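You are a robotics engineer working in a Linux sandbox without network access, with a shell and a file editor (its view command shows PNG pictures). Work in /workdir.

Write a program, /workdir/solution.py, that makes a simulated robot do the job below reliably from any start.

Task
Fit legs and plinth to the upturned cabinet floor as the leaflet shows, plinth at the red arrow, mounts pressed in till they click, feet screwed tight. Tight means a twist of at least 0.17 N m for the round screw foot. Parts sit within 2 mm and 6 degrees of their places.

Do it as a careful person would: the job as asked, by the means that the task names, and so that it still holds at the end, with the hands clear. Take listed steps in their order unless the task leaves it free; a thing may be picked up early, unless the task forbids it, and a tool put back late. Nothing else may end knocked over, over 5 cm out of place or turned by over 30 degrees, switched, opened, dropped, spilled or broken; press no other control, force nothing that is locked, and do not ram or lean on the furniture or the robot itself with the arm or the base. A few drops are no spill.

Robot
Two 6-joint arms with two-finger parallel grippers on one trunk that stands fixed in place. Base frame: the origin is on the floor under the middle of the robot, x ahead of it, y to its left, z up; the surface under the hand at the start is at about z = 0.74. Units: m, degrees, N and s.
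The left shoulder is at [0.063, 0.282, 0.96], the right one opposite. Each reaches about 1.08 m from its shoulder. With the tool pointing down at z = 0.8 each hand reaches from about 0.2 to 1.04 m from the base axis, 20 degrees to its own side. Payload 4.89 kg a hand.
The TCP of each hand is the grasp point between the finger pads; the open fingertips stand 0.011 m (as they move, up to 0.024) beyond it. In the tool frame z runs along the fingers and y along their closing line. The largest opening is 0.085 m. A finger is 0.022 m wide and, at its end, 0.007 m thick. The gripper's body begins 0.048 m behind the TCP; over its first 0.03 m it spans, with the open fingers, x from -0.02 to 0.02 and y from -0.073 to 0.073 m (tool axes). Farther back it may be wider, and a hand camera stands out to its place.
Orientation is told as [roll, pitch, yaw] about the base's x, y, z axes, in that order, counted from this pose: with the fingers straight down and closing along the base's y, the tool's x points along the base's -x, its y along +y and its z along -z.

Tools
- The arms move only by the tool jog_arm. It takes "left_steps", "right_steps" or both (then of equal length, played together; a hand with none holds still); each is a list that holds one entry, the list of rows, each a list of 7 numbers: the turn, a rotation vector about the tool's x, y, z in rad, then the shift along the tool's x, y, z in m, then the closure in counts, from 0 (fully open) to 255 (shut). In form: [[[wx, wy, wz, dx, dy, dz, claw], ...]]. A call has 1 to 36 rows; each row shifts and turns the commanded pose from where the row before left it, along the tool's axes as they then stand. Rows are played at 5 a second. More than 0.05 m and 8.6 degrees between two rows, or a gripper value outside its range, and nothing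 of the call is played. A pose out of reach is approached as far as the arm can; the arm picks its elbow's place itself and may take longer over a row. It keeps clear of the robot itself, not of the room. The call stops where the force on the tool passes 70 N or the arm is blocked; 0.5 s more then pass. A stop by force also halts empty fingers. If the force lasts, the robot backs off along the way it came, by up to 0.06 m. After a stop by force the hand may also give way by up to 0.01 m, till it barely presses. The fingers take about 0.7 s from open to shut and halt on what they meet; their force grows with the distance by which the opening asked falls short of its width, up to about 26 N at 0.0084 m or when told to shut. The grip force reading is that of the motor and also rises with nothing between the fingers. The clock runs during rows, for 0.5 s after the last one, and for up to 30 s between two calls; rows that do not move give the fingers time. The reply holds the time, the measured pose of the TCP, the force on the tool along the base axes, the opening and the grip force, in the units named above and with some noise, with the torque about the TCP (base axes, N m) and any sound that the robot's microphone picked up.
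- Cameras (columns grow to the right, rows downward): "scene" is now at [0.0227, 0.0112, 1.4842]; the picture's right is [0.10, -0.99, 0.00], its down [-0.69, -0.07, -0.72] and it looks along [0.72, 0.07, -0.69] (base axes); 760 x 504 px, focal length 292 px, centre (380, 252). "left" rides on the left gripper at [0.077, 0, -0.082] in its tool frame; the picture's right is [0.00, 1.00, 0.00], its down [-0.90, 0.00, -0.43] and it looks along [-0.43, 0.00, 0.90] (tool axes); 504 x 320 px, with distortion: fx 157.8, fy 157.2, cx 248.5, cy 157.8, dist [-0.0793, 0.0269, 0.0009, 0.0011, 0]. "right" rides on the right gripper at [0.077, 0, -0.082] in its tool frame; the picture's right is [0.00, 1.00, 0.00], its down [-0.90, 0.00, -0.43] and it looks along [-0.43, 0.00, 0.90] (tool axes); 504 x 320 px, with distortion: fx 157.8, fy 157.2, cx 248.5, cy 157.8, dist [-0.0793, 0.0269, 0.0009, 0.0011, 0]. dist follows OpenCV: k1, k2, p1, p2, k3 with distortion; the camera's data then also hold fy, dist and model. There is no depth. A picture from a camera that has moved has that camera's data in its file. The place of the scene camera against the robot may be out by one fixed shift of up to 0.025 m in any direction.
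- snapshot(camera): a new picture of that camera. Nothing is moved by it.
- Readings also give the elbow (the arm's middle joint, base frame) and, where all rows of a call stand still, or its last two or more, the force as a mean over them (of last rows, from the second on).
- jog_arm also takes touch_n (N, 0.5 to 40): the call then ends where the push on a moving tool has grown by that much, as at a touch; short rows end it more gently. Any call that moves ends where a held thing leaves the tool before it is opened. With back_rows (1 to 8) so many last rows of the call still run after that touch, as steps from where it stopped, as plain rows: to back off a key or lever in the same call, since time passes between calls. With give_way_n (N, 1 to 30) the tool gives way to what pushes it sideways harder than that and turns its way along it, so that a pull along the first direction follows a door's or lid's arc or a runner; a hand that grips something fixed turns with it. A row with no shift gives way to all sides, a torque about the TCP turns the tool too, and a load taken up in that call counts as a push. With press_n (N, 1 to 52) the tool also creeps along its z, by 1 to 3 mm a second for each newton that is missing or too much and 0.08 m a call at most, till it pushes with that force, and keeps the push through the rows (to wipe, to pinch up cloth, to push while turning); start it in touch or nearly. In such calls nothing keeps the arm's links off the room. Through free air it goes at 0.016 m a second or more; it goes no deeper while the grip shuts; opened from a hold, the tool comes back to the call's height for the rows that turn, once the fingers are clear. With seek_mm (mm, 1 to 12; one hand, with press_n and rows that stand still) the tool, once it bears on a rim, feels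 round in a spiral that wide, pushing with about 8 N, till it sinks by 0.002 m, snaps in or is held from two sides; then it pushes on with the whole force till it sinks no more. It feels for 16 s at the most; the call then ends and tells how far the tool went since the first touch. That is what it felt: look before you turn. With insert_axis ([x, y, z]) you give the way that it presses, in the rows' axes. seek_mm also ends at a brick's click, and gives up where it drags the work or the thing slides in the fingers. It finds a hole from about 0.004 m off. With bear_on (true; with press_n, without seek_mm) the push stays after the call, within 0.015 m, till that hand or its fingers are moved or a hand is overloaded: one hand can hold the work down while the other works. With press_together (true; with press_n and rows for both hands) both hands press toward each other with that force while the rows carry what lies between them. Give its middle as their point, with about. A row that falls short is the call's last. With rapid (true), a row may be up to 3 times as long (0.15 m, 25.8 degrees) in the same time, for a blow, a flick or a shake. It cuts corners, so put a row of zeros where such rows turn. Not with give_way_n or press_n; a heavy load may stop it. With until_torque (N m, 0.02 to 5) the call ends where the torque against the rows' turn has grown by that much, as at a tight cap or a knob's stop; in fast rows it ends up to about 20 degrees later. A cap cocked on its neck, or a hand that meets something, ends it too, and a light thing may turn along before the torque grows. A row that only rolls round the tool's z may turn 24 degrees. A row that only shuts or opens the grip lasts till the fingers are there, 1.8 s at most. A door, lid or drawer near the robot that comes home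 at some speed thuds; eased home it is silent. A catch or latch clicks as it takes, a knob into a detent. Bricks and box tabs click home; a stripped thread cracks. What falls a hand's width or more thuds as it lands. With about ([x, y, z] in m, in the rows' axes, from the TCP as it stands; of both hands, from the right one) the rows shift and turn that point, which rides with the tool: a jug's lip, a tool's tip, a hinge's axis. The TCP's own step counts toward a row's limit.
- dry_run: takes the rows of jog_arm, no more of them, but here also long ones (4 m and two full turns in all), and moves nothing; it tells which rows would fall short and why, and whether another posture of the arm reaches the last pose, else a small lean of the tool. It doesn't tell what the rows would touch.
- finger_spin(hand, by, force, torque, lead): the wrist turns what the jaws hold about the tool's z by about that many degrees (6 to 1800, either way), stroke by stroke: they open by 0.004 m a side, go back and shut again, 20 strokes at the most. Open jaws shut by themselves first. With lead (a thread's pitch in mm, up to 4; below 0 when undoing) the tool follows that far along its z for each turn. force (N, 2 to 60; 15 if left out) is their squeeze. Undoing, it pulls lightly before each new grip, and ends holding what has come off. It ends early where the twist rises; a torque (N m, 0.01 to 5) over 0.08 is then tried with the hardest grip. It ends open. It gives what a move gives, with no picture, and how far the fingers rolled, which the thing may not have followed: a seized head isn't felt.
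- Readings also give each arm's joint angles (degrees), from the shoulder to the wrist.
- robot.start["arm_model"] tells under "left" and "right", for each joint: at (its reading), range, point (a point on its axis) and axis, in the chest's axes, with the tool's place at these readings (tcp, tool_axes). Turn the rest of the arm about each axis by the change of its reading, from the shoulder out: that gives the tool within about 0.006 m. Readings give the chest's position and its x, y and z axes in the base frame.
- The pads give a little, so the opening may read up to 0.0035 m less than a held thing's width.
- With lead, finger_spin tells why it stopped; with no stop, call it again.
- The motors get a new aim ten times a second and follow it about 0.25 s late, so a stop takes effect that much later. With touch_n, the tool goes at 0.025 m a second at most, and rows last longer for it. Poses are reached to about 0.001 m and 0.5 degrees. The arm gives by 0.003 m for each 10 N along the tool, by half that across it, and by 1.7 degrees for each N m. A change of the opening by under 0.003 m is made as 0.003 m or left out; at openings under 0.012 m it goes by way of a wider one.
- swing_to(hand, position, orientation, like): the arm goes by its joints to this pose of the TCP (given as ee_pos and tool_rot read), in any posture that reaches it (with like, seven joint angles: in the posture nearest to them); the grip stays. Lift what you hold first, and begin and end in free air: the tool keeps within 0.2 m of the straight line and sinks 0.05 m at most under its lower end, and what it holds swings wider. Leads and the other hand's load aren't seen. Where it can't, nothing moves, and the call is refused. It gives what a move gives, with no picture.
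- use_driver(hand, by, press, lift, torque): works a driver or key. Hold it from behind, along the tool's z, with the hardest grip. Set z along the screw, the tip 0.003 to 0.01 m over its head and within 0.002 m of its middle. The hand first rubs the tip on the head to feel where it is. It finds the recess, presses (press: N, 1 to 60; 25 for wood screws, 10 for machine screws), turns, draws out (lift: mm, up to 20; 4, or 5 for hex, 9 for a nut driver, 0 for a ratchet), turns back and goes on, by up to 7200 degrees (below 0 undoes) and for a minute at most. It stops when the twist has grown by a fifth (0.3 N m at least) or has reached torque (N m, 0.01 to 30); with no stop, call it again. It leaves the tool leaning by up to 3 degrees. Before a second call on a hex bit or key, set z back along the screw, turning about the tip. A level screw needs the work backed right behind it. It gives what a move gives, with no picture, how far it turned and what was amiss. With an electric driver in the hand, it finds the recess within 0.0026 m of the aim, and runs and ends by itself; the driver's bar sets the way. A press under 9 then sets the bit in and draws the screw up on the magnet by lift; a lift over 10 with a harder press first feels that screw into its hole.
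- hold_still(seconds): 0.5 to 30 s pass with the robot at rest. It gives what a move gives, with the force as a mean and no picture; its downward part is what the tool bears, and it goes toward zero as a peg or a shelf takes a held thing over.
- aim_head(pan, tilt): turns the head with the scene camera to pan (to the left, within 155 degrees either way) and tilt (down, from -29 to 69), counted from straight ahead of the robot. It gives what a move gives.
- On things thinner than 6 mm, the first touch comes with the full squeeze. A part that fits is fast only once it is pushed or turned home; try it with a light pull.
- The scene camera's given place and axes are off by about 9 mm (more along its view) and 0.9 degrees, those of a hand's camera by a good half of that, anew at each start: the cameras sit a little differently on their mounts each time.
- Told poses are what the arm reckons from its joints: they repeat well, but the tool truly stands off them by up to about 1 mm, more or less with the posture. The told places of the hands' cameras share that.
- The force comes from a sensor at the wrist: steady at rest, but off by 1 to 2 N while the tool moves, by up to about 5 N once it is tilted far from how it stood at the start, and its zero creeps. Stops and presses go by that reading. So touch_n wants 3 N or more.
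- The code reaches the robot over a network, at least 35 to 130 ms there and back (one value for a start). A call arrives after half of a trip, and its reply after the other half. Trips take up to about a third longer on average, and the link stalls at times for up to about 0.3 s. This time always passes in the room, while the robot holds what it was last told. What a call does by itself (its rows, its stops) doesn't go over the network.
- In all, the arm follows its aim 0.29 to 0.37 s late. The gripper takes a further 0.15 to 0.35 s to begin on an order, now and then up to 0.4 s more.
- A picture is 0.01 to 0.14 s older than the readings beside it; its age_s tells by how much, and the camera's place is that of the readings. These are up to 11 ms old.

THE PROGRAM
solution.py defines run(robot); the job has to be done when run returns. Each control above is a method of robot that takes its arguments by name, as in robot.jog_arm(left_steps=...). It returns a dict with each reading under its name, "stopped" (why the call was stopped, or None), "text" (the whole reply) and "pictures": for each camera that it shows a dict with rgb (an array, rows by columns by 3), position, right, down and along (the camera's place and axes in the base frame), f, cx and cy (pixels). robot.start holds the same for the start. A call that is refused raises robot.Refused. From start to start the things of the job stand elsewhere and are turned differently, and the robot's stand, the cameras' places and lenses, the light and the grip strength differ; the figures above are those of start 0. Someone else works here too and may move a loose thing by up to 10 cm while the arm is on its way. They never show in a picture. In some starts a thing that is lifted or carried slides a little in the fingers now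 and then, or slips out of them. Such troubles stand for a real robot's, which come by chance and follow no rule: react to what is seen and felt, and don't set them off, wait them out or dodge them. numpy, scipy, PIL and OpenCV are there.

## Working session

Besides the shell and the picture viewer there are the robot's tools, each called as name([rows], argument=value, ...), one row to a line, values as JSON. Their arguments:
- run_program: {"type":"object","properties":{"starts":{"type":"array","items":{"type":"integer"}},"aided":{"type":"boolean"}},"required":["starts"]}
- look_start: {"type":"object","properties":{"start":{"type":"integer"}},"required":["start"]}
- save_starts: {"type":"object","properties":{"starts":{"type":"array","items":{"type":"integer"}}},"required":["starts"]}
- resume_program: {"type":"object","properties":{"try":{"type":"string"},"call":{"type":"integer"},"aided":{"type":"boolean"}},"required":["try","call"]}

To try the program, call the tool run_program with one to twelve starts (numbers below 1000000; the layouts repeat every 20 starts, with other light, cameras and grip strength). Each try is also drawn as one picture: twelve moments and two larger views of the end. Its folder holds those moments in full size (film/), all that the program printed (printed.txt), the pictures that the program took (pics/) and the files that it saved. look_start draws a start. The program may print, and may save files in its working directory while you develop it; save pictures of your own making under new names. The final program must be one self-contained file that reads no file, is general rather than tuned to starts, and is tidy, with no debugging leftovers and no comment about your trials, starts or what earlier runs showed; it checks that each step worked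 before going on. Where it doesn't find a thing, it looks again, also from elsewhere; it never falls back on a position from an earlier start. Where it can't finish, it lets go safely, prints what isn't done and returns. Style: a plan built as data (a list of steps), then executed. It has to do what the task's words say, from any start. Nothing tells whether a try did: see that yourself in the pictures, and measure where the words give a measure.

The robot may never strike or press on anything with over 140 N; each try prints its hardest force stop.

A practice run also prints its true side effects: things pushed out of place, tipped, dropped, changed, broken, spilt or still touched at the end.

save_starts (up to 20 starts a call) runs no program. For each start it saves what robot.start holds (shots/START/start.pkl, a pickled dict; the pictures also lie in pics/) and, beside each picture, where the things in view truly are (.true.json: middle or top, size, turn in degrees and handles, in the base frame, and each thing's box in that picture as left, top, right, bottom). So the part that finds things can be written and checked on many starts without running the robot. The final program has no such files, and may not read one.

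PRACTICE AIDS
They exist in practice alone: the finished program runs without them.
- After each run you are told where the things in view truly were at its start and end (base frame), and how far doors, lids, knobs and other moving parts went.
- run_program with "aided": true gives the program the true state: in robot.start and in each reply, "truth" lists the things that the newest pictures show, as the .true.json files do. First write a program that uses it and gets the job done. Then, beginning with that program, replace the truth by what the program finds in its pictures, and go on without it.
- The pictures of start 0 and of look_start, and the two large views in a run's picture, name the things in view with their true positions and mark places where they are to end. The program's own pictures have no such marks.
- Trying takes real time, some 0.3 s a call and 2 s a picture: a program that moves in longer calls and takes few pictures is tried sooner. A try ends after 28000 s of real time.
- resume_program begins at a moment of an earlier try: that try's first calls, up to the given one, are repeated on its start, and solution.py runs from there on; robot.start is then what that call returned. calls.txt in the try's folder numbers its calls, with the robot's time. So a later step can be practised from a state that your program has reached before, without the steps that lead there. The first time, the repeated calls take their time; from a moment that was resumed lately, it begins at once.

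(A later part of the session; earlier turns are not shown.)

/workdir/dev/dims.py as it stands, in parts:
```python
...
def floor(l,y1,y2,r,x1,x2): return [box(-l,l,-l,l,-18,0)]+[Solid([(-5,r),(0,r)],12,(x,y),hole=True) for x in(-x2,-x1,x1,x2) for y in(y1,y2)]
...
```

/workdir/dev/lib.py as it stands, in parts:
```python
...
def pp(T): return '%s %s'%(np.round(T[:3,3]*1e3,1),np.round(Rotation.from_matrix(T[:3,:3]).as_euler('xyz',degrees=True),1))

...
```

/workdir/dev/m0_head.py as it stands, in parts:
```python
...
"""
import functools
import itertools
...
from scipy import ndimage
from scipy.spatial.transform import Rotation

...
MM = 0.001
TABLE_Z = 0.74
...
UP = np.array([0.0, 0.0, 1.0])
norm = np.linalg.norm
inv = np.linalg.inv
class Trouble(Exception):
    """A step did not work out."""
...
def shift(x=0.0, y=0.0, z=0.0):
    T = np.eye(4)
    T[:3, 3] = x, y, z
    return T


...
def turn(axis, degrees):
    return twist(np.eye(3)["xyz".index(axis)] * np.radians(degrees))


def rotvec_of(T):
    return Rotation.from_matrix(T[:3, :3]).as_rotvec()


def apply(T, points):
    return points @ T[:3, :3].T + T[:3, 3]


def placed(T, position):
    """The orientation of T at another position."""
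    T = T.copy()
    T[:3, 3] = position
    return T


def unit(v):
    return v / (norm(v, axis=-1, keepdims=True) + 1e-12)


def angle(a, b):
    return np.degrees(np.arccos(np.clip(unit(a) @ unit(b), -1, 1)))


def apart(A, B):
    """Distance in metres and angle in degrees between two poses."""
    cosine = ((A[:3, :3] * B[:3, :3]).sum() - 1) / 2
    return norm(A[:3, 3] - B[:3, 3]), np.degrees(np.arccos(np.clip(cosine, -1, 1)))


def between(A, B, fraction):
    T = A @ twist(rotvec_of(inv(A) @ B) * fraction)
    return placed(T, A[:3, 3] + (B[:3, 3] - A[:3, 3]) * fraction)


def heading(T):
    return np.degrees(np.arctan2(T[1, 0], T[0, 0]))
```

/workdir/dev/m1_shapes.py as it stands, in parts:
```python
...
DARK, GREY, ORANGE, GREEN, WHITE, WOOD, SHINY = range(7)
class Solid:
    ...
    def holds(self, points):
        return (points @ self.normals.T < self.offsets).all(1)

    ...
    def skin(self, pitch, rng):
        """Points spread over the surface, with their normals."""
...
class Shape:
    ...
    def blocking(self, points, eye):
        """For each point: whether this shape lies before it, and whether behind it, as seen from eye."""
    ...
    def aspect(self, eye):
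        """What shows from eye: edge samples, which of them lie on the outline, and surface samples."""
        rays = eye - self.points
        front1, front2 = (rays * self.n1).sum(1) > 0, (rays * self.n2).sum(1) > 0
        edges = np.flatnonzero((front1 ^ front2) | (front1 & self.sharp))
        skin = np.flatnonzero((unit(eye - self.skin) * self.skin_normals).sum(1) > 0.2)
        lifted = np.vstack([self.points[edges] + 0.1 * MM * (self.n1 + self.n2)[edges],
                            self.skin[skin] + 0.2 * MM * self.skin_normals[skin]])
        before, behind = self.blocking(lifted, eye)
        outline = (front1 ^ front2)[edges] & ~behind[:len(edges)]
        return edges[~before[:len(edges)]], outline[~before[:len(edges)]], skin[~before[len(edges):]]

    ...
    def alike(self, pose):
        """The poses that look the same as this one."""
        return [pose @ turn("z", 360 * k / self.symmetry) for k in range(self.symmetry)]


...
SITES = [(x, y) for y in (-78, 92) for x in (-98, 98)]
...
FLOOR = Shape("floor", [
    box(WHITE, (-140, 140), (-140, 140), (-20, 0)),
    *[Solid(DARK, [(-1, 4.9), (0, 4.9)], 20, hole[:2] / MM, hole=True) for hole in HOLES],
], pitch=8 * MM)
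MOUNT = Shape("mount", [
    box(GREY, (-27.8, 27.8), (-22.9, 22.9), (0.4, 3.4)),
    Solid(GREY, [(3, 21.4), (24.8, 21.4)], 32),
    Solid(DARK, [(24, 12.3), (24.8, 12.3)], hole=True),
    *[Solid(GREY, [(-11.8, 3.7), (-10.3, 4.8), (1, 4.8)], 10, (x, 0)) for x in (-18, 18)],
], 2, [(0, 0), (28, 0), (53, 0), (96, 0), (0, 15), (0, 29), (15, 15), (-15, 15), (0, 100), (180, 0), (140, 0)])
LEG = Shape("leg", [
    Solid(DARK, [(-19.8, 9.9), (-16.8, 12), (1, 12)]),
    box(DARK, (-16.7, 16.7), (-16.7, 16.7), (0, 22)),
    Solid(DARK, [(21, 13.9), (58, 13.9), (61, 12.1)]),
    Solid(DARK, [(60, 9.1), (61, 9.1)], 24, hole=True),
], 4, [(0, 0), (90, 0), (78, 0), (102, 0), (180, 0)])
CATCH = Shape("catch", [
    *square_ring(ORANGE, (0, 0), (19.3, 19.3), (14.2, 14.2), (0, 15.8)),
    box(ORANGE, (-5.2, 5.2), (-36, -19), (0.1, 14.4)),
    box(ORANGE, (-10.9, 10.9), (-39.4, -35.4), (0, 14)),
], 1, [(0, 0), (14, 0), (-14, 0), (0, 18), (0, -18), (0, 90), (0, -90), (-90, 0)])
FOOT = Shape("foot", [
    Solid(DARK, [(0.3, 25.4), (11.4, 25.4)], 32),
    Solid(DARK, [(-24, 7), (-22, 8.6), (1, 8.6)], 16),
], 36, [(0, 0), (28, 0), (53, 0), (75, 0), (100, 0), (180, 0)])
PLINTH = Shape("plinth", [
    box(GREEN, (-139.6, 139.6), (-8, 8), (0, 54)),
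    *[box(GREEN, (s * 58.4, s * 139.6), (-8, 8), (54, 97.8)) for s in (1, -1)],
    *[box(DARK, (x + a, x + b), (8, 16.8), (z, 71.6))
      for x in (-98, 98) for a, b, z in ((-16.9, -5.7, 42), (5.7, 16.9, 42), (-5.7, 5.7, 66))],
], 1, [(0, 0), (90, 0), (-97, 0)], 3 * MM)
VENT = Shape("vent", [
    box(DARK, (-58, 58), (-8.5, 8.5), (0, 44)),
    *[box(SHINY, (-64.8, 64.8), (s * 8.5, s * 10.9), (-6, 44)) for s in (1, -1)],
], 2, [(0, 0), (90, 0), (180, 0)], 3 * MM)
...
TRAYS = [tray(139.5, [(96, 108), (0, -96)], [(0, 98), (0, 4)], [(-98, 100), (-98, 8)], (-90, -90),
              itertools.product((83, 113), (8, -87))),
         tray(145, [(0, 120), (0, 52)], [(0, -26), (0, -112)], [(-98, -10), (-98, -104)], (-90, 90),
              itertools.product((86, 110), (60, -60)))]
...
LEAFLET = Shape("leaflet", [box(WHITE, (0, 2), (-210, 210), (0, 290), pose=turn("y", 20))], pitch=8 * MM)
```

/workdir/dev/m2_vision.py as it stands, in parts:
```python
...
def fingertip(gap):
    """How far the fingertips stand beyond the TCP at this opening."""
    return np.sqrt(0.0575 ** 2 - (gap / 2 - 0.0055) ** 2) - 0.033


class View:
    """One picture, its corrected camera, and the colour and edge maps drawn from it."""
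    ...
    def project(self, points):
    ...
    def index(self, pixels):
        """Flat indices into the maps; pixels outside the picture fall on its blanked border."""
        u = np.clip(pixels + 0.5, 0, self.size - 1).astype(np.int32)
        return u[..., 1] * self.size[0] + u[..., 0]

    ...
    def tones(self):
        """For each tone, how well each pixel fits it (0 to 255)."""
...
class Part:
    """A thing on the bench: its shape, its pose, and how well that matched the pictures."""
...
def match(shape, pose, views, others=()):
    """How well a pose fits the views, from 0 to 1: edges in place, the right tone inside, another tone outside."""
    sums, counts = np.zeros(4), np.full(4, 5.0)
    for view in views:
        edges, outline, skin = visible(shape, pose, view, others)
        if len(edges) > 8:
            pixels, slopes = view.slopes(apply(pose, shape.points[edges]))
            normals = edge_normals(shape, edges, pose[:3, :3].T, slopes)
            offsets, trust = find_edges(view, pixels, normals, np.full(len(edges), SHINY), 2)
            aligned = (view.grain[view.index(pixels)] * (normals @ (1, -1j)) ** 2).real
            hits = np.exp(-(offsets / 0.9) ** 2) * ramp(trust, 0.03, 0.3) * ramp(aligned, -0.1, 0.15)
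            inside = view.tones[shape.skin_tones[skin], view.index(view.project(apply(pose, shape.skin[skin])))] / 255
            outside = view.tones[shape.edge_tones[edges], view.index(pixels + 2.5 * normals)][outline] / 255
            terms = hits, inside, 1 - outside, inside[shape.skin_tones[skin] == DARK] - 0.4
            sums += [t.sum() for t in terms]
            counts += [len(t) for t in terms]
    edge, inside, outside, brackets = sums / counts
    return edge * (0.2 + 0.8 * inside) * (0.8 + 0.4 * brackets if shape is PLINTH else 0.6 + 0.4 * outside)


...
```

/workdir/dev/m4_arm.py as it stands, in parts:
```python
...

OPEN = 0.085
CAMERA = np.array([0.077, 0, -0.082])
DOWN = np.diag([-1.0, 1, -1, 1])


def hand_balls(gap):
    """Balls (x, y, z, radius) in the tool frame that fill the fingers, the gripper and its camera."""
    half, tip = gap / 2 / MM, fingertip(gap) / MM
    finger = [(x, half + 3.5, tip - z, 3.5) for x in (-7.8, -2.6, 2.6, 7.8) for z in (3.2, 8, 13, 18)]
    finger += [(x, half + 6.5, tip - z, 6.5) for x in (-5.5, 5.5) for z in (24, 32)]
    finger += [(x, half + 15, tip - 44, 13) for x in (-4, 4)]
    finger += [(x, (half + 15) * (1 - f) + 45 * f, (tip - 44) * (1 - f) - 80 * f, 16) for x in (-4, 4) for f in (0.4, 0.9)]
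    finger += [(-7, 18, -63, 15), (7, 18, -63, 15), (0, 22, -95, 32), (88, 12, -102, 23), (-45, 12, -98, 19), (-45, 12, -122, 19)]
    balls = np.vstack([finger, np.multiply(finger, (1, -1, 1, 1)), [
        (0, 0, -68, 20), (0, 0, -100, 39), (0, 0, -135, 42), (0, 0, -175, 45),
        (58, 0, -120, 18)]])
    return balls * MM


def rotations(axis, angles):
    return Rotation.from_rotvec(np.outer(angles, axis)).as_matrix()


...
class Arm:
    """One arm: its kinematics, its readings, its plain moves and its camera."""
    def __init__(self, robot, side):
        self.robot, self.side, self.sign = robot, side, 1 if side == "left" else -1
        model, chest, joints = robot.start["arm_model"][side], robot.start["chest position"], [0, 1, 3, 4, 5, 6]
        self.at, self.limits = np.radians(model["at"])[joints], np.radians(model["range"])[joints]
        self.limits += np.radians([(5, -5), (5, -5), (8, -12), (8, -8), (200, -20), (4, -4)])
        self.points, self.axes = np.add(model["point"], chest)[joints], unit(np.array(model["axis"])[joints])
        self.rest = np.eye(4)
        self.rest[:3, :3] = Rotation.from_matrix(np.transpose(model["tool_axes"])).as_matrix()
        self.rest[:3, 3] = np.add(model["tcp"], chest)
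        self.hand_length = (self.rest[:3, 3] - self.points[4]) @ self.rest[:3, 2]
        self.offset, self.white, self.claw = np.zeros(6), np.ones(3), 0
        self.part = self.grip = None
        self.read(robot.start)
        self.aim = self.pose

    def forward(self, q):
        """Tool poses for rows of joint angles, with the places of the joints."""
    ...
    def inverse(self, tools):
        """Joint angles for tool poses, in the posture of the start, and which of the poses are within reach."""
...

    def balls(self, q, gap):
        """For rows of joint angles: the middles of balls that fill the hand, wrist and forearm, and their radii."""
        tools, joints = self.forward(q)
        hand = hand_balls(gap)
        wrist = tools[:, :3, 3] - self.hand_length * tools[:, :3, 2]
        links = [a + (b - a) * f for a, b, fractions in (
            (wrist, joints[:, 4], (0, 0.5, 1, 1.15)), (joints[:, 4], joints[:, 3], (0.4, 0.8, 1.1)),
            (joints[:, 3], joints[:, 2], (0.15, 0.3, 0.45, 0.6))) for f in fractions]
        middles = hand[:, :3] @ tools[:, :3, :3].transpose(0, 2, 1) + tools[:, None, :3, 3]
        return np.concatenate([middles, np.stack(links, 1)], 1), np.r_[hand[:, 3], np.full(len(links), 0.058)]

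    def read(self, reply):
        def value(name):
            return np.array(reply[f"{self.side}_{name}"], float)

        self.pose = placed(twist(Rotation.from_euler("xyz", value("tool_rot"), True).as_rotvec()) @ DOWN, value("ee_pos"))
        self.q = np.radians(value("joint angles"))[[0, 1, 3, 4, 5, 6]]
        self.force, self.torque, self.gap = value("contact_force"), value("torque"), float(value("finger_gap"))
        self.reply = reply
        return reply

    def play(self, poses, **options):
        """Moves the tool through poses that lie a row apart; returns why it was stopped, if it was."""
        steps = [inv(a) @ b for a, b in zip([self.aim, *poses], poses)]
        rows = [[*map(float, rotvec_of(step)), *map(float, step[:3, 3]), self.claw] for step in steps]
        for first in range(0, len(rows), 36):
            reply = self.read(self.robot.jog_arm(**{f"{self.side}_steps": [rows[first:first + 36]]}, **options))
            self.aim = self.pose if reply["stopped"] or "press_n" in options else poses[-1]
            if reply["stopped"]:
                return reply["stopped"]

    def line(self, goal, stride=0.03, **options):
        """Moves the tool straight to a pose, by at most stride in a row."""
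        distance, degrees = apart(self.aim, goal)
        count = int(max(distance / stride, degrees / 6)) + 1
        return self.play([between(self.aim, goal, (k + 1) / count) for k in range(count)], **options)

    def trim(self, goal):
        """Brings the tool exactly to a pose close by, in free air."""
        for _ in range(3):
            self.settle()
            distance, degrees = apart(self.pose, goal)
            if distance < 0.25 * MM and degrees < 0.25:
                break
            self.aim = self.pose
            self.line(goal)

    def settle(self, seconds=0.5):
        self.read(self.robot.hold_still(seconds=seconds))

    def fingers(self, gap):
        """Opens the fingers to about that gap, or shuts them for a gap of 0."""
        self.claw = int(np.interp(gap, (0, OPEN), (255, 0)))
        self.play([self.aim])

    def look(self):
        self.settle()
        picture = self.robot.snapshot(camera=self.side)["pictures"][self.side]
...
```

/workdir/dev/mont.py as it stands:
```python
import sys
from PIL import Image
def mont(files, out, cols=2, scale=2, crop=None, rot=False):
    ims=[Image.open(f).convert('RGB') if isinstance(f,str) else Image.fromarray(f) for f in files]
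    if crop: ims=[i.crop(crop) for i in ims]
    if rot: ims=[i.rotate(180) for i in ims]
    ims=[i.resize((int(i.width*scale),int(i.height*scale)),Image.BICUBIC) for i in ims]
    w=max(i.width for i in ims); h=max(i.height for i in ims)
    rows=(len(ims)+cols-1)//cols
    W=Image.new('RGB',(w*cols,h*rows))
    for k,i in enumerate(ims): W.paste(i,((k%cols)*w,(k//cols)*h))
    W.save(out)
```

View /workdir/pics/a.png

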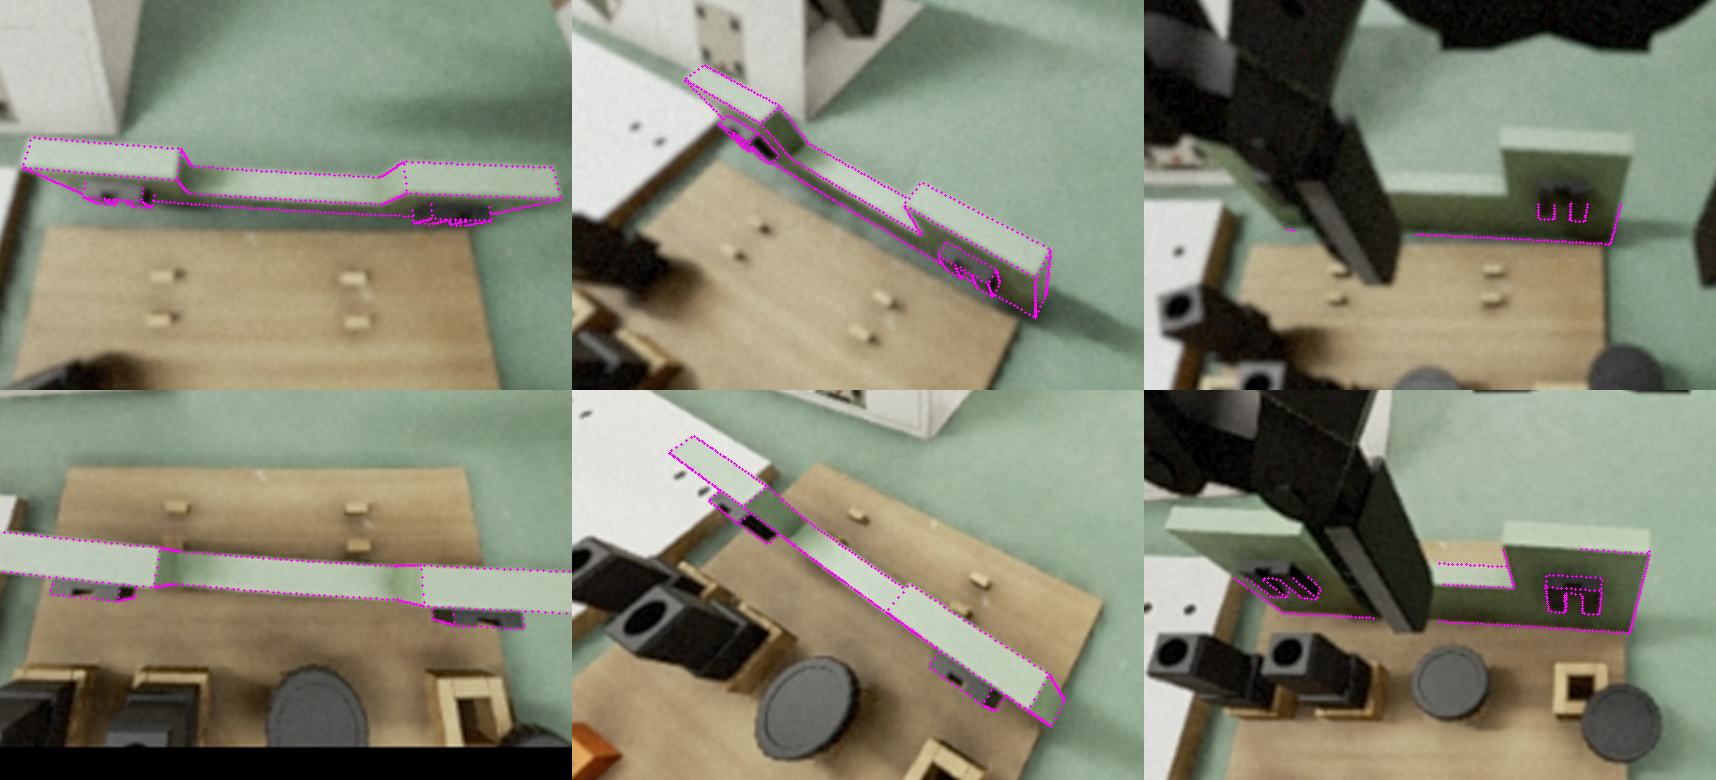

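```bash
cd /workdir && python3 - <<'EOF'
s=open('dev/m2_vision.py').read()
old=s[s.index("            inside = view.tones[shape.skin_tones[skin]"):s.index("            sums += [t.sum()")]
new='''            tones, spots = shape.skin_tones[skin], view.index(view.project(apply(pose, shape.skin[skin])))
            outside = view.tones[shape.edge_tones[edges], view.index(pixels + 2.5 * normals)][outline] / 255
            brackets = view.tones[DARK:GREY + 1, spots[tones == DARK]].max(0) / 255
            terms = hits, view.tones[tones, spots] / 255, 1 - outside, brackets - 0.4
'''
s=s.replace(old,new).replace("(0.8 + 0.4 * brackets if","(0.85 + 0.8 * brackets if")
open('dev/m2_vision.py','w').write(s)

s=open('dev/m4_arm.py').read()
s=s.replace("def hand_balls(gap):","@functools.lru_cache(None)\ndef hand_balls(gap):")
s=s.replace('''        self.offset, self.white, self.claw = np.zeros(6), np.ones(3), 0
        self.part = self.grip = None
''','''        self.offset, self.white, self.bias = np.zeros(6), np.ones(3), np.eye(4)
        self.claw, self.heard = 0, ""
        self.part = self.grip = None
''')
a=s.index("    def balls(self"); b=s.index("    def read(self")
s=s[:a]+'''    def balls(self, q, gaps, loaded=False):
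        """For rows of joint angles: the middles of balls that fill the hand, wrist and forearm, and their radii.

        With loaded, points on the part that the hand holds come along.
        """
        tools, joints = self.forward(q)
        hand = np.array([hand_balls(round(gap, 3)) for gap in np.broadcast_to(gaps, len(q))])
        if loaded and self.part:
            load = apply(self.grip, self.part.shape.points[::len(self.part.shape.points) // 90 + 1])
            hand = np.concatenate([hand, np.tile(np.pad(load, ((0, 0), (0, 1))), (len(q), 1, 1))], 1)
        wrist = tools[:, :3, 3] - self.hand_length * tools[:, :3, 2]
        links = [a + (b - a) * f for a, b, fractions in (
            (wrist, joints[:, 4], (0, 0.5, 1, 1.15)), (joints[:, 4], joints[:, 3], (0.4, 0.8, 1.1)),
            (joints[:, 3], joints[:, 2], (0.15, 0.3, 0.45, 0.6))) for f in fractions]
        middles = hand[..., :3] @ tools[:, :3, :3].transpose(0, 2, 1) + tools[:, None, :3, 3]
        return np.concatenate([middles, np.stack(links, 1)], 1), np.r_[hand[0, :, 3], np.full(len(links), 0.058)]

    def body(self):
        """The arm as it stands, with what it holds."""
        middles, radii = self.balls(self.inverse(self.pose[None])[0], self.gap, True)
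        return Balls(middles[0], radii)

'''+s[b:]
a=s.index("        self.q = np.radians(value")
s=s[:a]+'''        self.force, self.torque, self.gap = value("contact_force"), value("torque"), float(value("finger_gap"))
        self.heard += str(reply.get("heard", ""))
        return reply

    def play(self, poses, **options):
        """Moves the tool through poses that lie a row apart; returns why it was stopped, if it was."""
        steps = [inv(a) @ b for a, b in zip([self.aim, *poses], poses)]
        rows = [[*map(float, rotvec_of(step)), *map(float, step[:3, 3]), self.claw] for step in steps]
        for first in range(0, len(rows), 36):
            reply = self.read(self.robot.jog_arm(**{f"{self.side}_steps": [rows[first:first + 36]]}, **options))
            self.aim = self.pose if reply["stopped"] else poses[min(first + 36, len(rows)) - 1]
            if self.part and self.gap < EMPTY:
                raise Trouble(f"the {self.part.shape.name} slipped out of the fingers")
            if reply["stopped"]:
                return reply["stopped"]
        return None

    def line(self, goal, stride=0.02, **options):
        """Moves the tool straight to a pose, by at most stride in a row."""
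        distance, degrees = apart(self.aim, goal)
        count = int(max(distance / stride, degrees / 5)) + 1
        return self.play([between(self.aim, goal, (k + 1) / count) for k in range(count)], **options)

    def push(self, way, force, stride=5 * MM):
        """Shifts the tool until it meets that force; returns how far it fell short."""
        start = self.aim
        if not self.line(shift(*way) @ start, stride, touch_n=force):
            return 0.0
        gone = (self.pose - start)[:3, 3] @ unit(way)
        self.aim = shift(*unit(way) * gone) @ start
        return norm(way) - gone

    def trim(self, goal):
        """Brings the tool exactly to a pose close by, in free air."""
        for _ in range(4):
            distance, degrees = apart(self.pose, goal)
            if distance < 0.3 * MM and degrees < 0.3:
                break
            if apart(self.pose, self.aim)[0] > 0.01 or self.line(goal @ inv(self.pose) @ self.aim, 0.012):
                raise Trouble("the arm did not get to its place")

    def settle(self, seconds=0.5):
        self.read(self.robot.hold_still(seconds=seconds))

    def fingers(self, gap):
        """Opens the fingers to about that gap, letting go, or shuts them for a gap of 0."""
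        self.claw, self.part = int(np.interp(gap, (0, OPEN), (255, 0))), None
        self.play([self.aim])

    def look(self):
        self.settle()
        picture = self.robot.snapshot(camera=self.side)["pictures"][self.side]
        return View(picture, self.offset, self.white, self.pose, self.gap)

'''
s=s.replace("OPEN = 0.085\n","OPEN = 0.085\nEMPTY = 0.007\n")
s=s.replace('''def rotations(axis''','''class Balls:
    """An obstacle made of balls."""

    def __init__(self, middles, radii):
        self.middles, self.radii = middles, radii
        self.bounds = (middles - radii[:, None]).min(0), (middles + radii[:, None]).max(0)

    def distance(self, points):
        return (cdist(points, self.middles) - self.radii).min(1)


def rotations(axis''')
open('dev/m4_arm.py','w').write(s)
s=open('dev/m0_head.py').read()
s=s.replace("from scipy.spatial.transform","from scipy.optimize import linear_sum_assignment\nfrom scipy.spatial.distance import cdist\nfrom scipy.spatial.transform").replace("import functools","import collections\nimport functools")
s=s.replace('''def heading(T):''','''def lifted(poses, height):
    return shift(z=height) @ poses


def backed(tools, distance):
    """The tool poses drawn back along their fingers."""
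    return tools @ shift(z=-distance)


def heading(T):''')
open('dev/m0_head.py','w').write(s)
s=open('dev/m1_shapes.py').read()
s=s.replace("lifted = np.vstack","probes = np.vstack").replace("self.blocking(lifted, eye)","self.blocking(probes, eye)")
open('dev/m1_shapes.py','w').write(s)
EOF
cat > dev/m5_bench.py <<'EOF'

# ------------------------------------------------------------------- bench

SAFE_Z = TABLE_Z + 0.115
STANDOFF = 0.055
SIGHT = np.array([-0.14, 0, 0.99])
DETOURS = [(0, 0), (0.03, 0.006), (0.06, 0.015), (0.1, 0.03), (0.14, 0.05), (0.12, 0.15), (0.24, 0.2)]


class Bench:
    """What is known to stand on the bench, and the ways that the arms can take among it."""

    def __init__(self, arms, floor):
        self.arms, self.floor = arms, Part(FLOOR, floor)
        self.boards = [Part(LEAFLET, shift(floor[0, 3] + 0.17, floor[1, 3], TABLE_Z))]
        self.loose, self.fitted = [], []

    def things(self, but=None):
        return [p for p in (self.floor, *self.boards, *self.loose, *self.fitted) if p is not but]

    def other(self, arm):
        return next(a for a in self.arms if a is not arm)

    def move_floor(self, pose):
        move = pose @ inv(self.floor.pose)
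        for part in (self.floor, *self.fitted):
            part.pose = move @ part.pose

    def clearance(self, middles, radii, obstacles):
        """For each row of balls, its least gap to the table and the obstacles; 0.03 stands for plenty."""
        radii = np.broadcast_to(radii, middles.shape[:2])
        gaps = np.minimum(middles[..., 2] - TABLE_Z, 0.72 - abs(middles[..., 1] - self.floor.pose[1, 3])) - radii
        for obstacle in obstacles:
            low, high = obstacle.bounds
            near = np.maximum(low - middles, middles - high).max(2) - radii < 0.03
            if near.any():
                gaps[near] = np.minimum(gaps[near], obstacle.distance(middles[near]) - radii[near])
        return np.minimum(gaps.min(1), 0.03)

    def effort(self, arm, tools, gaps, rise=0.0, but=None):
        """What it costs to work at each of these tool poses, coming in along the fingers or down from rise above.

        Leaning and scant room cost; a pose that cannot be had costs infinity.
        """
        lean = np.degrees(np.arccos(np.clip(-tools[:, 2, 2], -1, 1)))
        gaps, room = np.broadcast_to(gaps, len(tools)), np.where(lean < 66, 0.03, -1)
        stations = [tools, backed(tools, STANDOFF / 3), backed(tools, STANDOFF)]
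        stations += [lifted(tools, rise / 2), lifted(tools, rise)] if rise else []
        for station in stations:
            live = np.flatnonzero(room > -MM)
            if len(live):
                q, reached = arm.inverse(station[live])
                room[live[~reached]], live = -1, live[reached]
            if len(live):
                room[live] = np.minimum(room[live], self.clearance(*arm.balls(q[reached], gaps[live]), self.things(but)))
        return np.where(room > -MM, (lean / 30) ** 2 + (np.maximum(4 - room / MM, 0) / 2.2) ** 2, np.inf)

    def route(self, arm, goal):
        """Tool poses, a row apart, that lead to the goal clear of everything; they cross the bench above SAFE_Z."""
        def via(tool, up, inward):
            return shift(*(UP * up + unit((arm.points[0] - tool[:3, 3]) * (1, 1, 0)) * inward)) @ tool

        obstacles, stride = [*self.things(), self.other(arm).body()], 0.03 if arm.part else 0.045
        for first, second in sorted(itertools.product(DETOURS, DETOURS), key=lambda d: np.sum(d)):
            corners, reached = arm.inverse(np.array([arm.aim, via(arm.aim, *first), via(goal, *second), goal]))
            if not (reached[3] and (reached[1] or not any(first)) and reached[2]):
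                continue
            fine = np.vstack([np.linspace(a, b, 60) for a, b in zip(corners, corners[1:])])
            tools = arm.forward(fine)[0]
            steps = np.array([apart(a, b) for a, b in zip(tools, tools[1:])])
            rows = np.r_[0, np.cumsum((steps / (stride, 7.5)).max(1) + 1e-9)]
            marks = np.linspace(0, rows[-1], 3 * int(rows[-1] + 1) + 1)
            q = np.column_stack([np.interp(marks, rows, angles) for angles in fine.T])
            tools, (middles, radii) = arm.forward(q)[0], arm.balls(q, arm.gap, True)
            room, low = self.clearance(middles, radii, obstacles), (middles[..., 2] - radii).min(1)
            away = np.array([tools[:, :3, 3] - tools[k, :3, 3] for k in (0, -1)])
            needed = np.minimum((room[[0, -1], None] - 2 * MM + 0.05 * norm(away, axis=2)).min(0), 0.016)
            if (room >= needed).all() and (low[norm(away[..., :2], axis=2).min(0) > 0.03] > SAFE_Z).all():
                return list(tools[3::3]), low[3::3]
        return None

    def travel(self, arm, goal):
        """Takes the tool to a pose; the last of the way down among the parts is felt out."""
        found = self.route(arm, goal)
        if not found:
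            raise Trouble("no free way for the arm")
        poses, low = found
        high = max((k + 1 for k, z in enumerate(low) if z > SAFE_Z - 0.02), default=0)
        stopped = arm.play(poses[:high]) or arm.play(poses[high:], touch_n=9)
        if stopped or apart(arm.pose, goal)[0] > 0.01:
            raise Trouble(f"the arm did not get through: {stopped}")

    def park(self, arm):
        home = shift(0.45, 0.5 * arm.sign, 1.05) @ DOWN
        if apart(arm.aim, home)[0] > 0.02:
            self.travel(arm, home)

    def engage(self, arm):
        """Makes room for an arm."""
        self.park(self.other(arm))

    def look_at(self, arm, point, yaw, pitch, distance):
        """A list with the view of a point from about that side, empty if the hand cannot get there."""
        for lean, more in itertools.product(range(0, 45, 5), (0, 0.04)):
            tool = turn("y", -lean) @ turn("z", yaw * arm.sign) @ turn("y", pitch) @ DOWN
            tool = placed(tool, point - tool[:3, :3] @ (CAMERA + SIGHT * (distance + more)))
            q, reached = arm.inverse(np.array([tool, shift(0.01) @ tool]))
            if (reached.all() and tool[2, 3] > SAFE_Z + 0.015
                    and self.clearance(*arm.balls(q[:1], arm.gap), self.things())[0] > 0.02 and self.route(arm, tool)):
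                self.travel(arm, tool)
                return [arm.look()]
        return []

EOF
cat > dev/m6_grasps.py <<'EOF'

# ------------------------------------------------------------------ grasps

SPARE = 0.011
PITCHES = [*range(-180, 180, 15), -22, -7, 7, 22]
X, Y, Z = np.eye(3)


class Grasps:
    """The ways to hold a shape: tool poses in its frame, with the width held and a cost for a poor hold.

    A pinch gives the middle between the pads, their closing line, the width, how far the fingertips may reach
    past the middle (all in mm) and a cost; the hand may come from any side about the closing line.
    """

    def __init__(self, shape, pinches):
        rows = []
        for middle, closing, width, depths, cost in pinches:
            along = Y if abs(closing[2]) > 0.5 else -Z
            frame = np.eye(4)
            frame[:3] = np.column_stack([np.cross(closing, along), closing, along, np.multiply(middle, MM)])
            for pitch, depth in itertools.product(PITCHES, depths):
                tool = frame @ turn("y", pitch) @ shift(z=depth * MM - fingertip(width * MM))
                shut, wide = hand_balls(width * MM + 2 * MM), hand_balls(width * MM + SPARE)
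                balls = np.vstack([shut, wide, wide - (0, 0, 0.015, 0), wide - (0, 0, 0.03, 0)])
                if (shape.distance(apply(tool, balls[:, :3])) - balls[:, 3]).min() > 0.9 * MM:
                    rows.append((tool, width * MM, cost + 0.06 * (max(depths) - depth)))
        self.tools, self.widths, self.costs = map(np.array, zip(*rows))


GRASPS = {shape: Grasps(shape, pinches) for shape, pinches in {
    MOUNT: [*[((0, 0, z), turn("z", yaw)[:3, 0], 42.8, (5, 9), cost + abs(yaw) / 300)
              for z, cost in ((15, 0), (19, 0.4)) for yaw in (-60, -30, 0, 30, 60)],
            ((0, 0, 2), X, 55.6, (9,), 0.8), ((0, 0, 2), Y, 45.8, (9,), 0.8)],
    LEG: [((0, 0, 48), X, 27.8, (6, 11, 16, 22), 0), ((0, 0, 36), X, 27.8, (6, 10), 0.3),
          ((0, 0, 11), X, 33.4, (7, 12), 0.5), ((0, 0, -12), X, 24, (6, 10), 0.8)],
    CATCH: [*[((0, 0, 8), s * X, 38.6, (1, 5), 0) for s in (1, -1)],
            *[((0, -10, 8), s * Y, 58.7, (1, 5), 0.6) for s in (1, -1)]],
    FOOT: [((0, 0, 6), X, 50.8, (3, 7, 12), 0), ((0, 0, -15), X, 17.2, (6, 10), 0.5)],
    PLINTH: [((0, 0, 42), s * Y, 16, (8, 14), 0) for s in (1, -1)],
    VENT: [*[((x, 0, 30), Y, 21.8, (6, 11, 16), abs(x) / 50) for x in (-30, 0, 30)],
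           *[((x, 0, 19), s * Z, 50, (4, 8), 0.5) for x in (-42, -20, 0, 20, 42) for s in (1, -1)]],
}.items()}

Options = collections.namedtuple("Options", "costs tools gaps")


def best_of(costs, tools, gaps):
    """For each grasp (last axis of costs), the cheapest of its variants."""
    best = costs.argmin(0), np.arange(costs.shape[1])
    return Options(costs[best], tools[best], np.broadcast_to(gaps, costs.shape)[best])


def pick_options(bench, arm, part):
    """For each grasp, the best way to take the part by it; the hand leans sideways only where it has to."""
    grasps, found = GRASPS[part.shape], []
    level = np.array(part.shape.alike(part.pose)[::2 if part.shape is FOOT else 1])[:, None] @ grasps.tools
    for lean in (0, 5, -5, 10, -10, 16, -16):
        tools = level @ shift(z=0.015) @ turn("x", lean) @ shift(z=-0.015)
        gaps = np.broadcast_to(np.minimum(grasps.widths + SPARE + abs(lean) * 0.6 * MM, OPEN), tools.shape[:2])
        costs = bench.effort(arm, tools.reshape(-1, 4, 4), gaps.ravel(), 0.04, part).reshape(gaps.shape)
        found.append((costs + abs(lean) / 5 + np.abs(tools[..., 0, 0] + 1) * 0.03, tools, gaps))
        if lean <= 0 and min(f[0].min() for f in found) < 2.5:
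            break
    return best_of(*map(np.concatenate, zip(*found)))


def strokes(arm, tools, costs):
    """For tool poses in steps of 10 degrees round a foot (first axis): how far the hand can screw on from each."""
    q = arm.inverse(tools.reshape(-1, 4, 4))[0].reshape(*costs.shape, 6)
    free = np.isfinite(costs) & np.roll(np.isfinite(costs), 1, 0) & (np.abs(q - np.roll(q, 1, 0)).max(-1) < 0.5)
    return 10 * np.array([np.roll(free[::-1], k + 1, 0).argmin(0) for k in range(len(free))])


def place_options(bench, arm, shape, seat, rise, grasps, widths):
    """For each grasp, the best way to bring a part down on its seat by it; a foot wants room for long strokes."""
    tools = np.array(shape.alike(seat))[:, None] @ grasps
    gaps = np.broadcast_to(np.minimum(widths + SPARE, OPEN), tools.shape[:2])
    costs = bench.effort(arm, tools.reshape(-1, 4, 4), gaps.ravel(), rise).reshape(gaps.shape)
    if shape is FOOT:
        lengths = strokes(arm, tools, costs)
        costs = np.where(lengths >= 40, costs + 150 / (lengths + 1), np.inf)
    return best_of(costs + np.abs(tools[..., 0, 0] + 1) * 0.03, tools, gaps)


def hands_room(first, second):
    """The gap between two hands, each given as (tool pose, width held), as either opens and draws back."""
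    def hand(tool, width, moving):
        wide = hand_balls(round(min(width + SPARE, OPEN), 3))
        balls = np.vstack([wide - (0, 0, back, 0) for back in (0, 0.015, 0.035)]) if moving else hand_balls(round(width, 3))
        return Balls(apply(tool, balls[:, :3]), balls[:, 3])

    pairs = ((hand(*first, True), hand(*second, False)), (hand(*second, True), hand(*first, False)))
    return min((still.distance(moving.middles) - moving.radii).min() for moving, still in pairs)


def meeting(bench, giver, given, taker, taken):
    """A pose in which one hand can take a part from the other, or None; the holds are (tool pose, width)."""
    a, b = given[0][:3, 2], taken[0][:3, 2]
    across = unit(a - b)
    down = unit(np.cross(np.cross(across, a + b + 0.01 * given[0][:3, 0]), across))
    level = np.eye(4)
    level[:3, :3] = np.cross(across, down) * giver.sign, -across * giver.sign, -down
    turns = [turn("z", yaw) @ turn("x", roll) @ turn("y", spin) @ level
             for yaw, roll, spin in itertools.product((-25, 0, 25), (-20, 0, 20), range(-180, 180, 20))]
    x, y = bench.floor.pose[:2, 3]
    spots = [shift(x + dx, y / 2, SAFE_Z + dz) for dx, dz in itertools.product((-0.07, 0), (0.03, 0.07, 0.12))]
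    poses = (np.array(spots)[:, None] @ turns).reshape(-1, 4, 4)
    costs = 12 * poses[:, 2, 3]
    for arm, (tool, _) in ((giver, given), (taker, taken)):
        costs += (poses @ tool)[:, 2, 2] + sum(np.where(arm.inverse(backed(poses @ tool, back))[1], 0, np.inf)
                                               for back in (-0.01, STANDOFF + 0.01))
    for k in np.argsort(costs)[:min(np.isfinite(costs).sum(), 25)]:
        bodies = [arm.balls(arm.inverse(np.array([backed(poses[k] @ tool, back) for back in (0, STANDOFF)]))[0], width)
                  for arm, (tool, width) in ((giver, given), (taker, taken))]
        wrists = [Balls(middles[0, -11:], radii[-11:]) for middles, radii in bodies]
        if all(bench.clearance(*body, [*bench.things(), wrist]).min() > 0.02 for body, wrist in zip(bodies, wrists[::-1])):
            return poses[k]
    return None


def passing(bench, shape, giver, holds, hold_costs, taker, take_costs):
    """The cheapest way to pass a part on: (which of the giver's holds, the taker's grasp, the part's pose) or None."""
    grasps = GRASPS[shape]
    costs = np.add.outer(hold_costs, take_costs + grasps.costs)
    for k in np.argsort(costs, axis=None)[:min(np.isfinite(costs).sum(), 2500)]:
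        i, j = np.unravel_index(k, costs.shape)
        taken = grasps.tools[j], grasps.widths[j]
        if angle(holds[i][0][:3, 2], taken[0][:3, 2]) > 55 and hands_room(holds[i], taken) > 3.5 * MM:
            pose = meeting(bench, giver, holds[i], taker, taken)
            if pose is not None:
                return i, j, pose
    return None

EOF
cat > dev/t_plan.py <<'EOF'
import time; t0=time.time()
exec(open('/workdir/dev/lib.py').read())
print('import %.1f'%(time.time()-t0),{s.name:len(g.tools) for s,g in GRASPS.items()})
np.set_printoptions(suppress=True,linewidth=200,precision=1)
SH={s.name:s for s in (MOUNT,LEG,CATCH,FOOT,VENT,PLINTH)}
B=pickle.load(open('/workdir/data/boards.pkl','rb')); W=pickle.load(open('/workdir/data/worlds.pkl','rb')); cal=pickle.load(open('/workdir/data/cal.pkl','rb'))
class R: pass
def world(n):
    r=R(); r.start=pickle.load(open(f'/workdir/data/s{n}.pkl','rb'))['start']
    arms=[Arm(r,'left'),Arm(r,'right')]; b=Bench(arms,cal[n]['left'][1].copy()); b.floor.pose[2,3]=.76
    b.boards=[Part(LEAFLET,B[n]['leaflet']),Part(TRAYS[0],B[n]['left']),Part(TRAYS[1],B[n]['right'])]
    b.loose=[Part(SH[a],p,c) for a,p,c in W[n]]
    for p in b.loose:
        if p.shape is CATCH and p.pose[2,2]<0: p.pose=p.pose@shift(z=.0158)@turn('y',180)
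    return arms,b
STEPS=[(MOUNT,[(x,y,1.2) for x,y in SITES],11),(LEG,[(x,y,27.3) for x,y in SITES],19),(CATCH,[(x,y,49.6) for x,y in SITES[:2]],39),(FOOT,[(x,y,89.3) for x,y in SITES],23),(PLINTH,[(0,-126,0)],22),(VENT,[(0,-126,54)],50)]
for n in map(int,sys.argv[1:]):
    arms,b=world(n); print('==',n)
    for shape,seats,entry in STEPS:
        t0=time.time(); G=GRASPS[shape]; seats=[b.floor.pose@shift(*np.array(s)*MM) for s in seats]; parts=[p for p in b.loose if p.shape is shape]
        pl=[{a:place_options(b,a,shape,s,entry*MM+.05,G.tools,G.widths) for a in arms} for s in seats]
        pk=[{a:pick_options(b,a,p) for a in arms} for p in parts]
        D=np.array([[min((k[a].costs+l[a].costs+G.costs).min() for a in arms) for l in pl] for k in pk])
        H=np.array([[min((k[a].costs+G.costs).min()+(l[b.other(a)].costs+G.costs).min() for a in arms)+3.5 for l in pl] for k in pk])
        I,J=linear_sum_assignment(np.minimum(np.minimum(D,H),999)); out=[]
        for i,j in zip(I,J):
            tilt=lambda T:angle(T[:3,2],-UP)
            if D[i,j]<=H[i,j] and np.isfinite(D[i,j]):
                a=min(arms,key=lambda a:(pk[i][a].costs+pl[j][a].costs+G.costs).min()); g=(pk[i][a].costs+pl[j][a].costs+G.costs).argmin()
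                out.append('%s%.1f(%d,%d)'%(a.side[0],D[i,j],tilt(pk[i][a].tools[g]),tilt(pl[j][a].tools[g])))
            else:
                a=min(arms,key=lambda a:(pk[i][a].costs+G.costs).min()+(pl[j][b.other(a)].costs+G.costs).min())
                r=passing(b,shape,a,list(zip(G.tools,G.widths)),pk[i][a].costs+G.costs,b.other(a),pl[j][b.other(a)].costs)
                out.append('PASS-%s %.1f/%.1f '%(a.side[0],H[i,j],D[i,j])+('(%d,%d|%d,%d)'%(tilt(pk[i][a].tools[r[0]]),tilt(pl[j][b.other(a)].tools[r[1]]),tilt(r[2]@G.tools[r[0]]),tilt(r[2]@G.tools[r[1]])) if r else 'NONE %s'%pp(parts[i].pose)))
        print('  %-6s %.1fs'%(shape.name,time.time()-t0),' '.join(out),flush=True)
        b.loose=[p for p in b.loose if p.shape is not shape]; b.fitted+=[Part(shape,s) for s in seats]
EOF
export OMP_NUM_THREADS=1 OPENBLAS_NUM_THREADS=1; python3 dev/t_plan.py 100 101 107
```

```text
import 1.1 {'mount': 300, 'leg': 180, 'catch': 224, 'foot': 110, 'plinth': 42, 'vent': 679}
== 100
  mount  2.1s l0.0(0,0) r0.4(11,7) l0.0(0,0) PASS-l 4.0/5.6 (7,0|45,45)
  leg    2.3s l0.0(0,0) l0.0(0,0) r0.0(1,0) r0.5(14,15)
  catch  0.4s l0.0(0,0) l1.1(14,15)
  foot   4.5s r2.2(10,15) l1.2(2,7) r0.5(5,0) l0.5(4,0)
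  plinth 0.1s r0.0(0,0)
  vent   0.3s l0.0(0,0)
== 101
  mount  2.7s l0.2(13,0) l0.6(21,7) l0.0(1,0) PASS-l 3.9/5.2 (11,0|52,52)
  leg    2.6s PASS-l 3.8/inf (0,0|45,45) l0.0(0,0) l0.0(0,0) l0.0(5,0)
  catch  0.5s l0.0(1,0) l0.1(8,0)
  foot   7.0s r0.5(3,0) l0.5(1,0) l0.5(2,0) l0.5(4,0)
  plinth 0.1s r0.1(0,0)
  vent   0.4s l0.1(2,0)
== 107
  mount  2.8s l0.3(15,0) r0.0(0,0) l0.6(21,7) r0.6(21,7)
  leg    2.7s l0.0(0,0) l0.0(0,0) r0.0(0,0) r0.0(0,0)
  catch  0.5s l0.1(5,7) l0.1(0,0)
  foot   6.3s r3.0(11,45) l0.5(4,0) l0.5(2,0) r0.5(2,0)
  plinth 0.1s r0.1(0,0)
  vent   0.6s PASS-l 5.3/inf (4,0|45,45)
```

```bash
cd /workdir && export OMP_NUM_THREADS=1 OPENBLAS_NUM_THREADS=1; (python3 dev/t_plan.py 102 103 104 105 106 108 109 110 111 > /tmp/a.log 2>&1 &  python3 dev/t_plan.py $(seq 112 119) > /tmp/b.log 2>&1; wait); cat /tmp/a.log /tmp/b.log | grep -E "==|PASS|[lr][2-9]\.|[lr][0-9][0-9]\.|Error|line"
```

```text
== 102
  mount  2.4s r0.0(0,0) r0.0(0,0) l0.1(0,0) PASS-l 4.0/5.6 (8,0|52,52)
  vent   0.5s PASS-l 4.0/inf (1,0|45,45)
== 103
  mount  1.7s r0.7(14,15) l0.0(0,0) l0.1(7,7) PASS-r 4.5/6.1 (3,22|46,46)
  leg    1.3s PASS-l 5.5/inf (29,15|52,52) r0.0(2,0) l1.1(21,22) r0.0(0,0)
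  foot   4.5s r0.5(1,0) l0.5(4,0) l3.0(18,22) r2.5(19,22)
== 104
  leg    2.3s l0.0(0,0) PASS-l 3.8/inf (0,0|45,45) r0.0(0,0) l0.0(4,0)
== 105
  leg    2.6s PASS-l 3.8/inf (0,0|45,45) l0.0(0,0) r0.0(2,0) l0.0(0,0)
  foot   7.0s r0.5(1,0) l0.5(2,0) l0.5(1,0) PASS-r 4.1/8.1 (39,0|45,45)
== 106
== 108
  leg    2.2s r0.0(0,0) PASS-l 4.4/inf (14,7|49,49) l0.0(0,0) r0.0(0,0)
== 109
  mount  2.4s l0.0(1,0) r0.0(1,0) r0.0(0,0) PASS-r 3.9/5.4 (5,0|45,45)
  leg    2.3s PASS-l 4.3/inf (14,7|49,49) l0.0(0,0) r0.0(0,0) r0.0(0,0)
  foot   6.3s r0.5(2,0) l0.5(5,0) r0.5(1,0) l3.0(6,45)
== 110
  foot   4.4s l2.8(24,30) r0.5(1,0) l0.5(5,0) r1.9(9,15)
== 111
  leg    2.8s l0.0(0,0) r0.0(0,0) r0.0(0,0) PASS-l 4.0/inf (0,0|45,45)
== 112
  leg    1.5s r0.0(2,0) PASS-l 6.8/inf (44,15|95,56) l1.1(21,22) r0.0(1,0)
  foot   4.0s r0.5(2,0) l3.4(18,22) l0.5(1,0) r2.4(13,22)
== 113
  leg    2.6s PASS-l 3.8/inf (0,0|45,45) l0.0(1,0) l0.0(0,0) l0.0(3,0)
  foot   7.7s PASS-l 4.1/5.3 (18,0|45,45) l0.5(5,0) r0.5(3,0) r0.5(4,0)
== 114
  mount  2.9s l0.0(6,0) l0.6(21,7) l0.6(22,7) PASS-l 3.9/5.4 (9,0|52,52)
== 115
== 116
  vent   0.5s PASS-l 4.1/inf (0,0|45,45)
== 117
  leg    2.2s r0.0(0,0) l0.0(0,0) r0.0(0,0) PASS-l 4.6/inf (14,0|52,52)
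== 118
== 119
  mount  2.0s l0.0(0,0) r0.7(14,15) l2.0(24,30) PASS-r 4.1/6.1 (3,0|52,52)
  foot   4.1s r1.7(10,15) l2.7(20,22) PASS-l 7.4/inf (28,30|60,60) r0.5(3,0)
```

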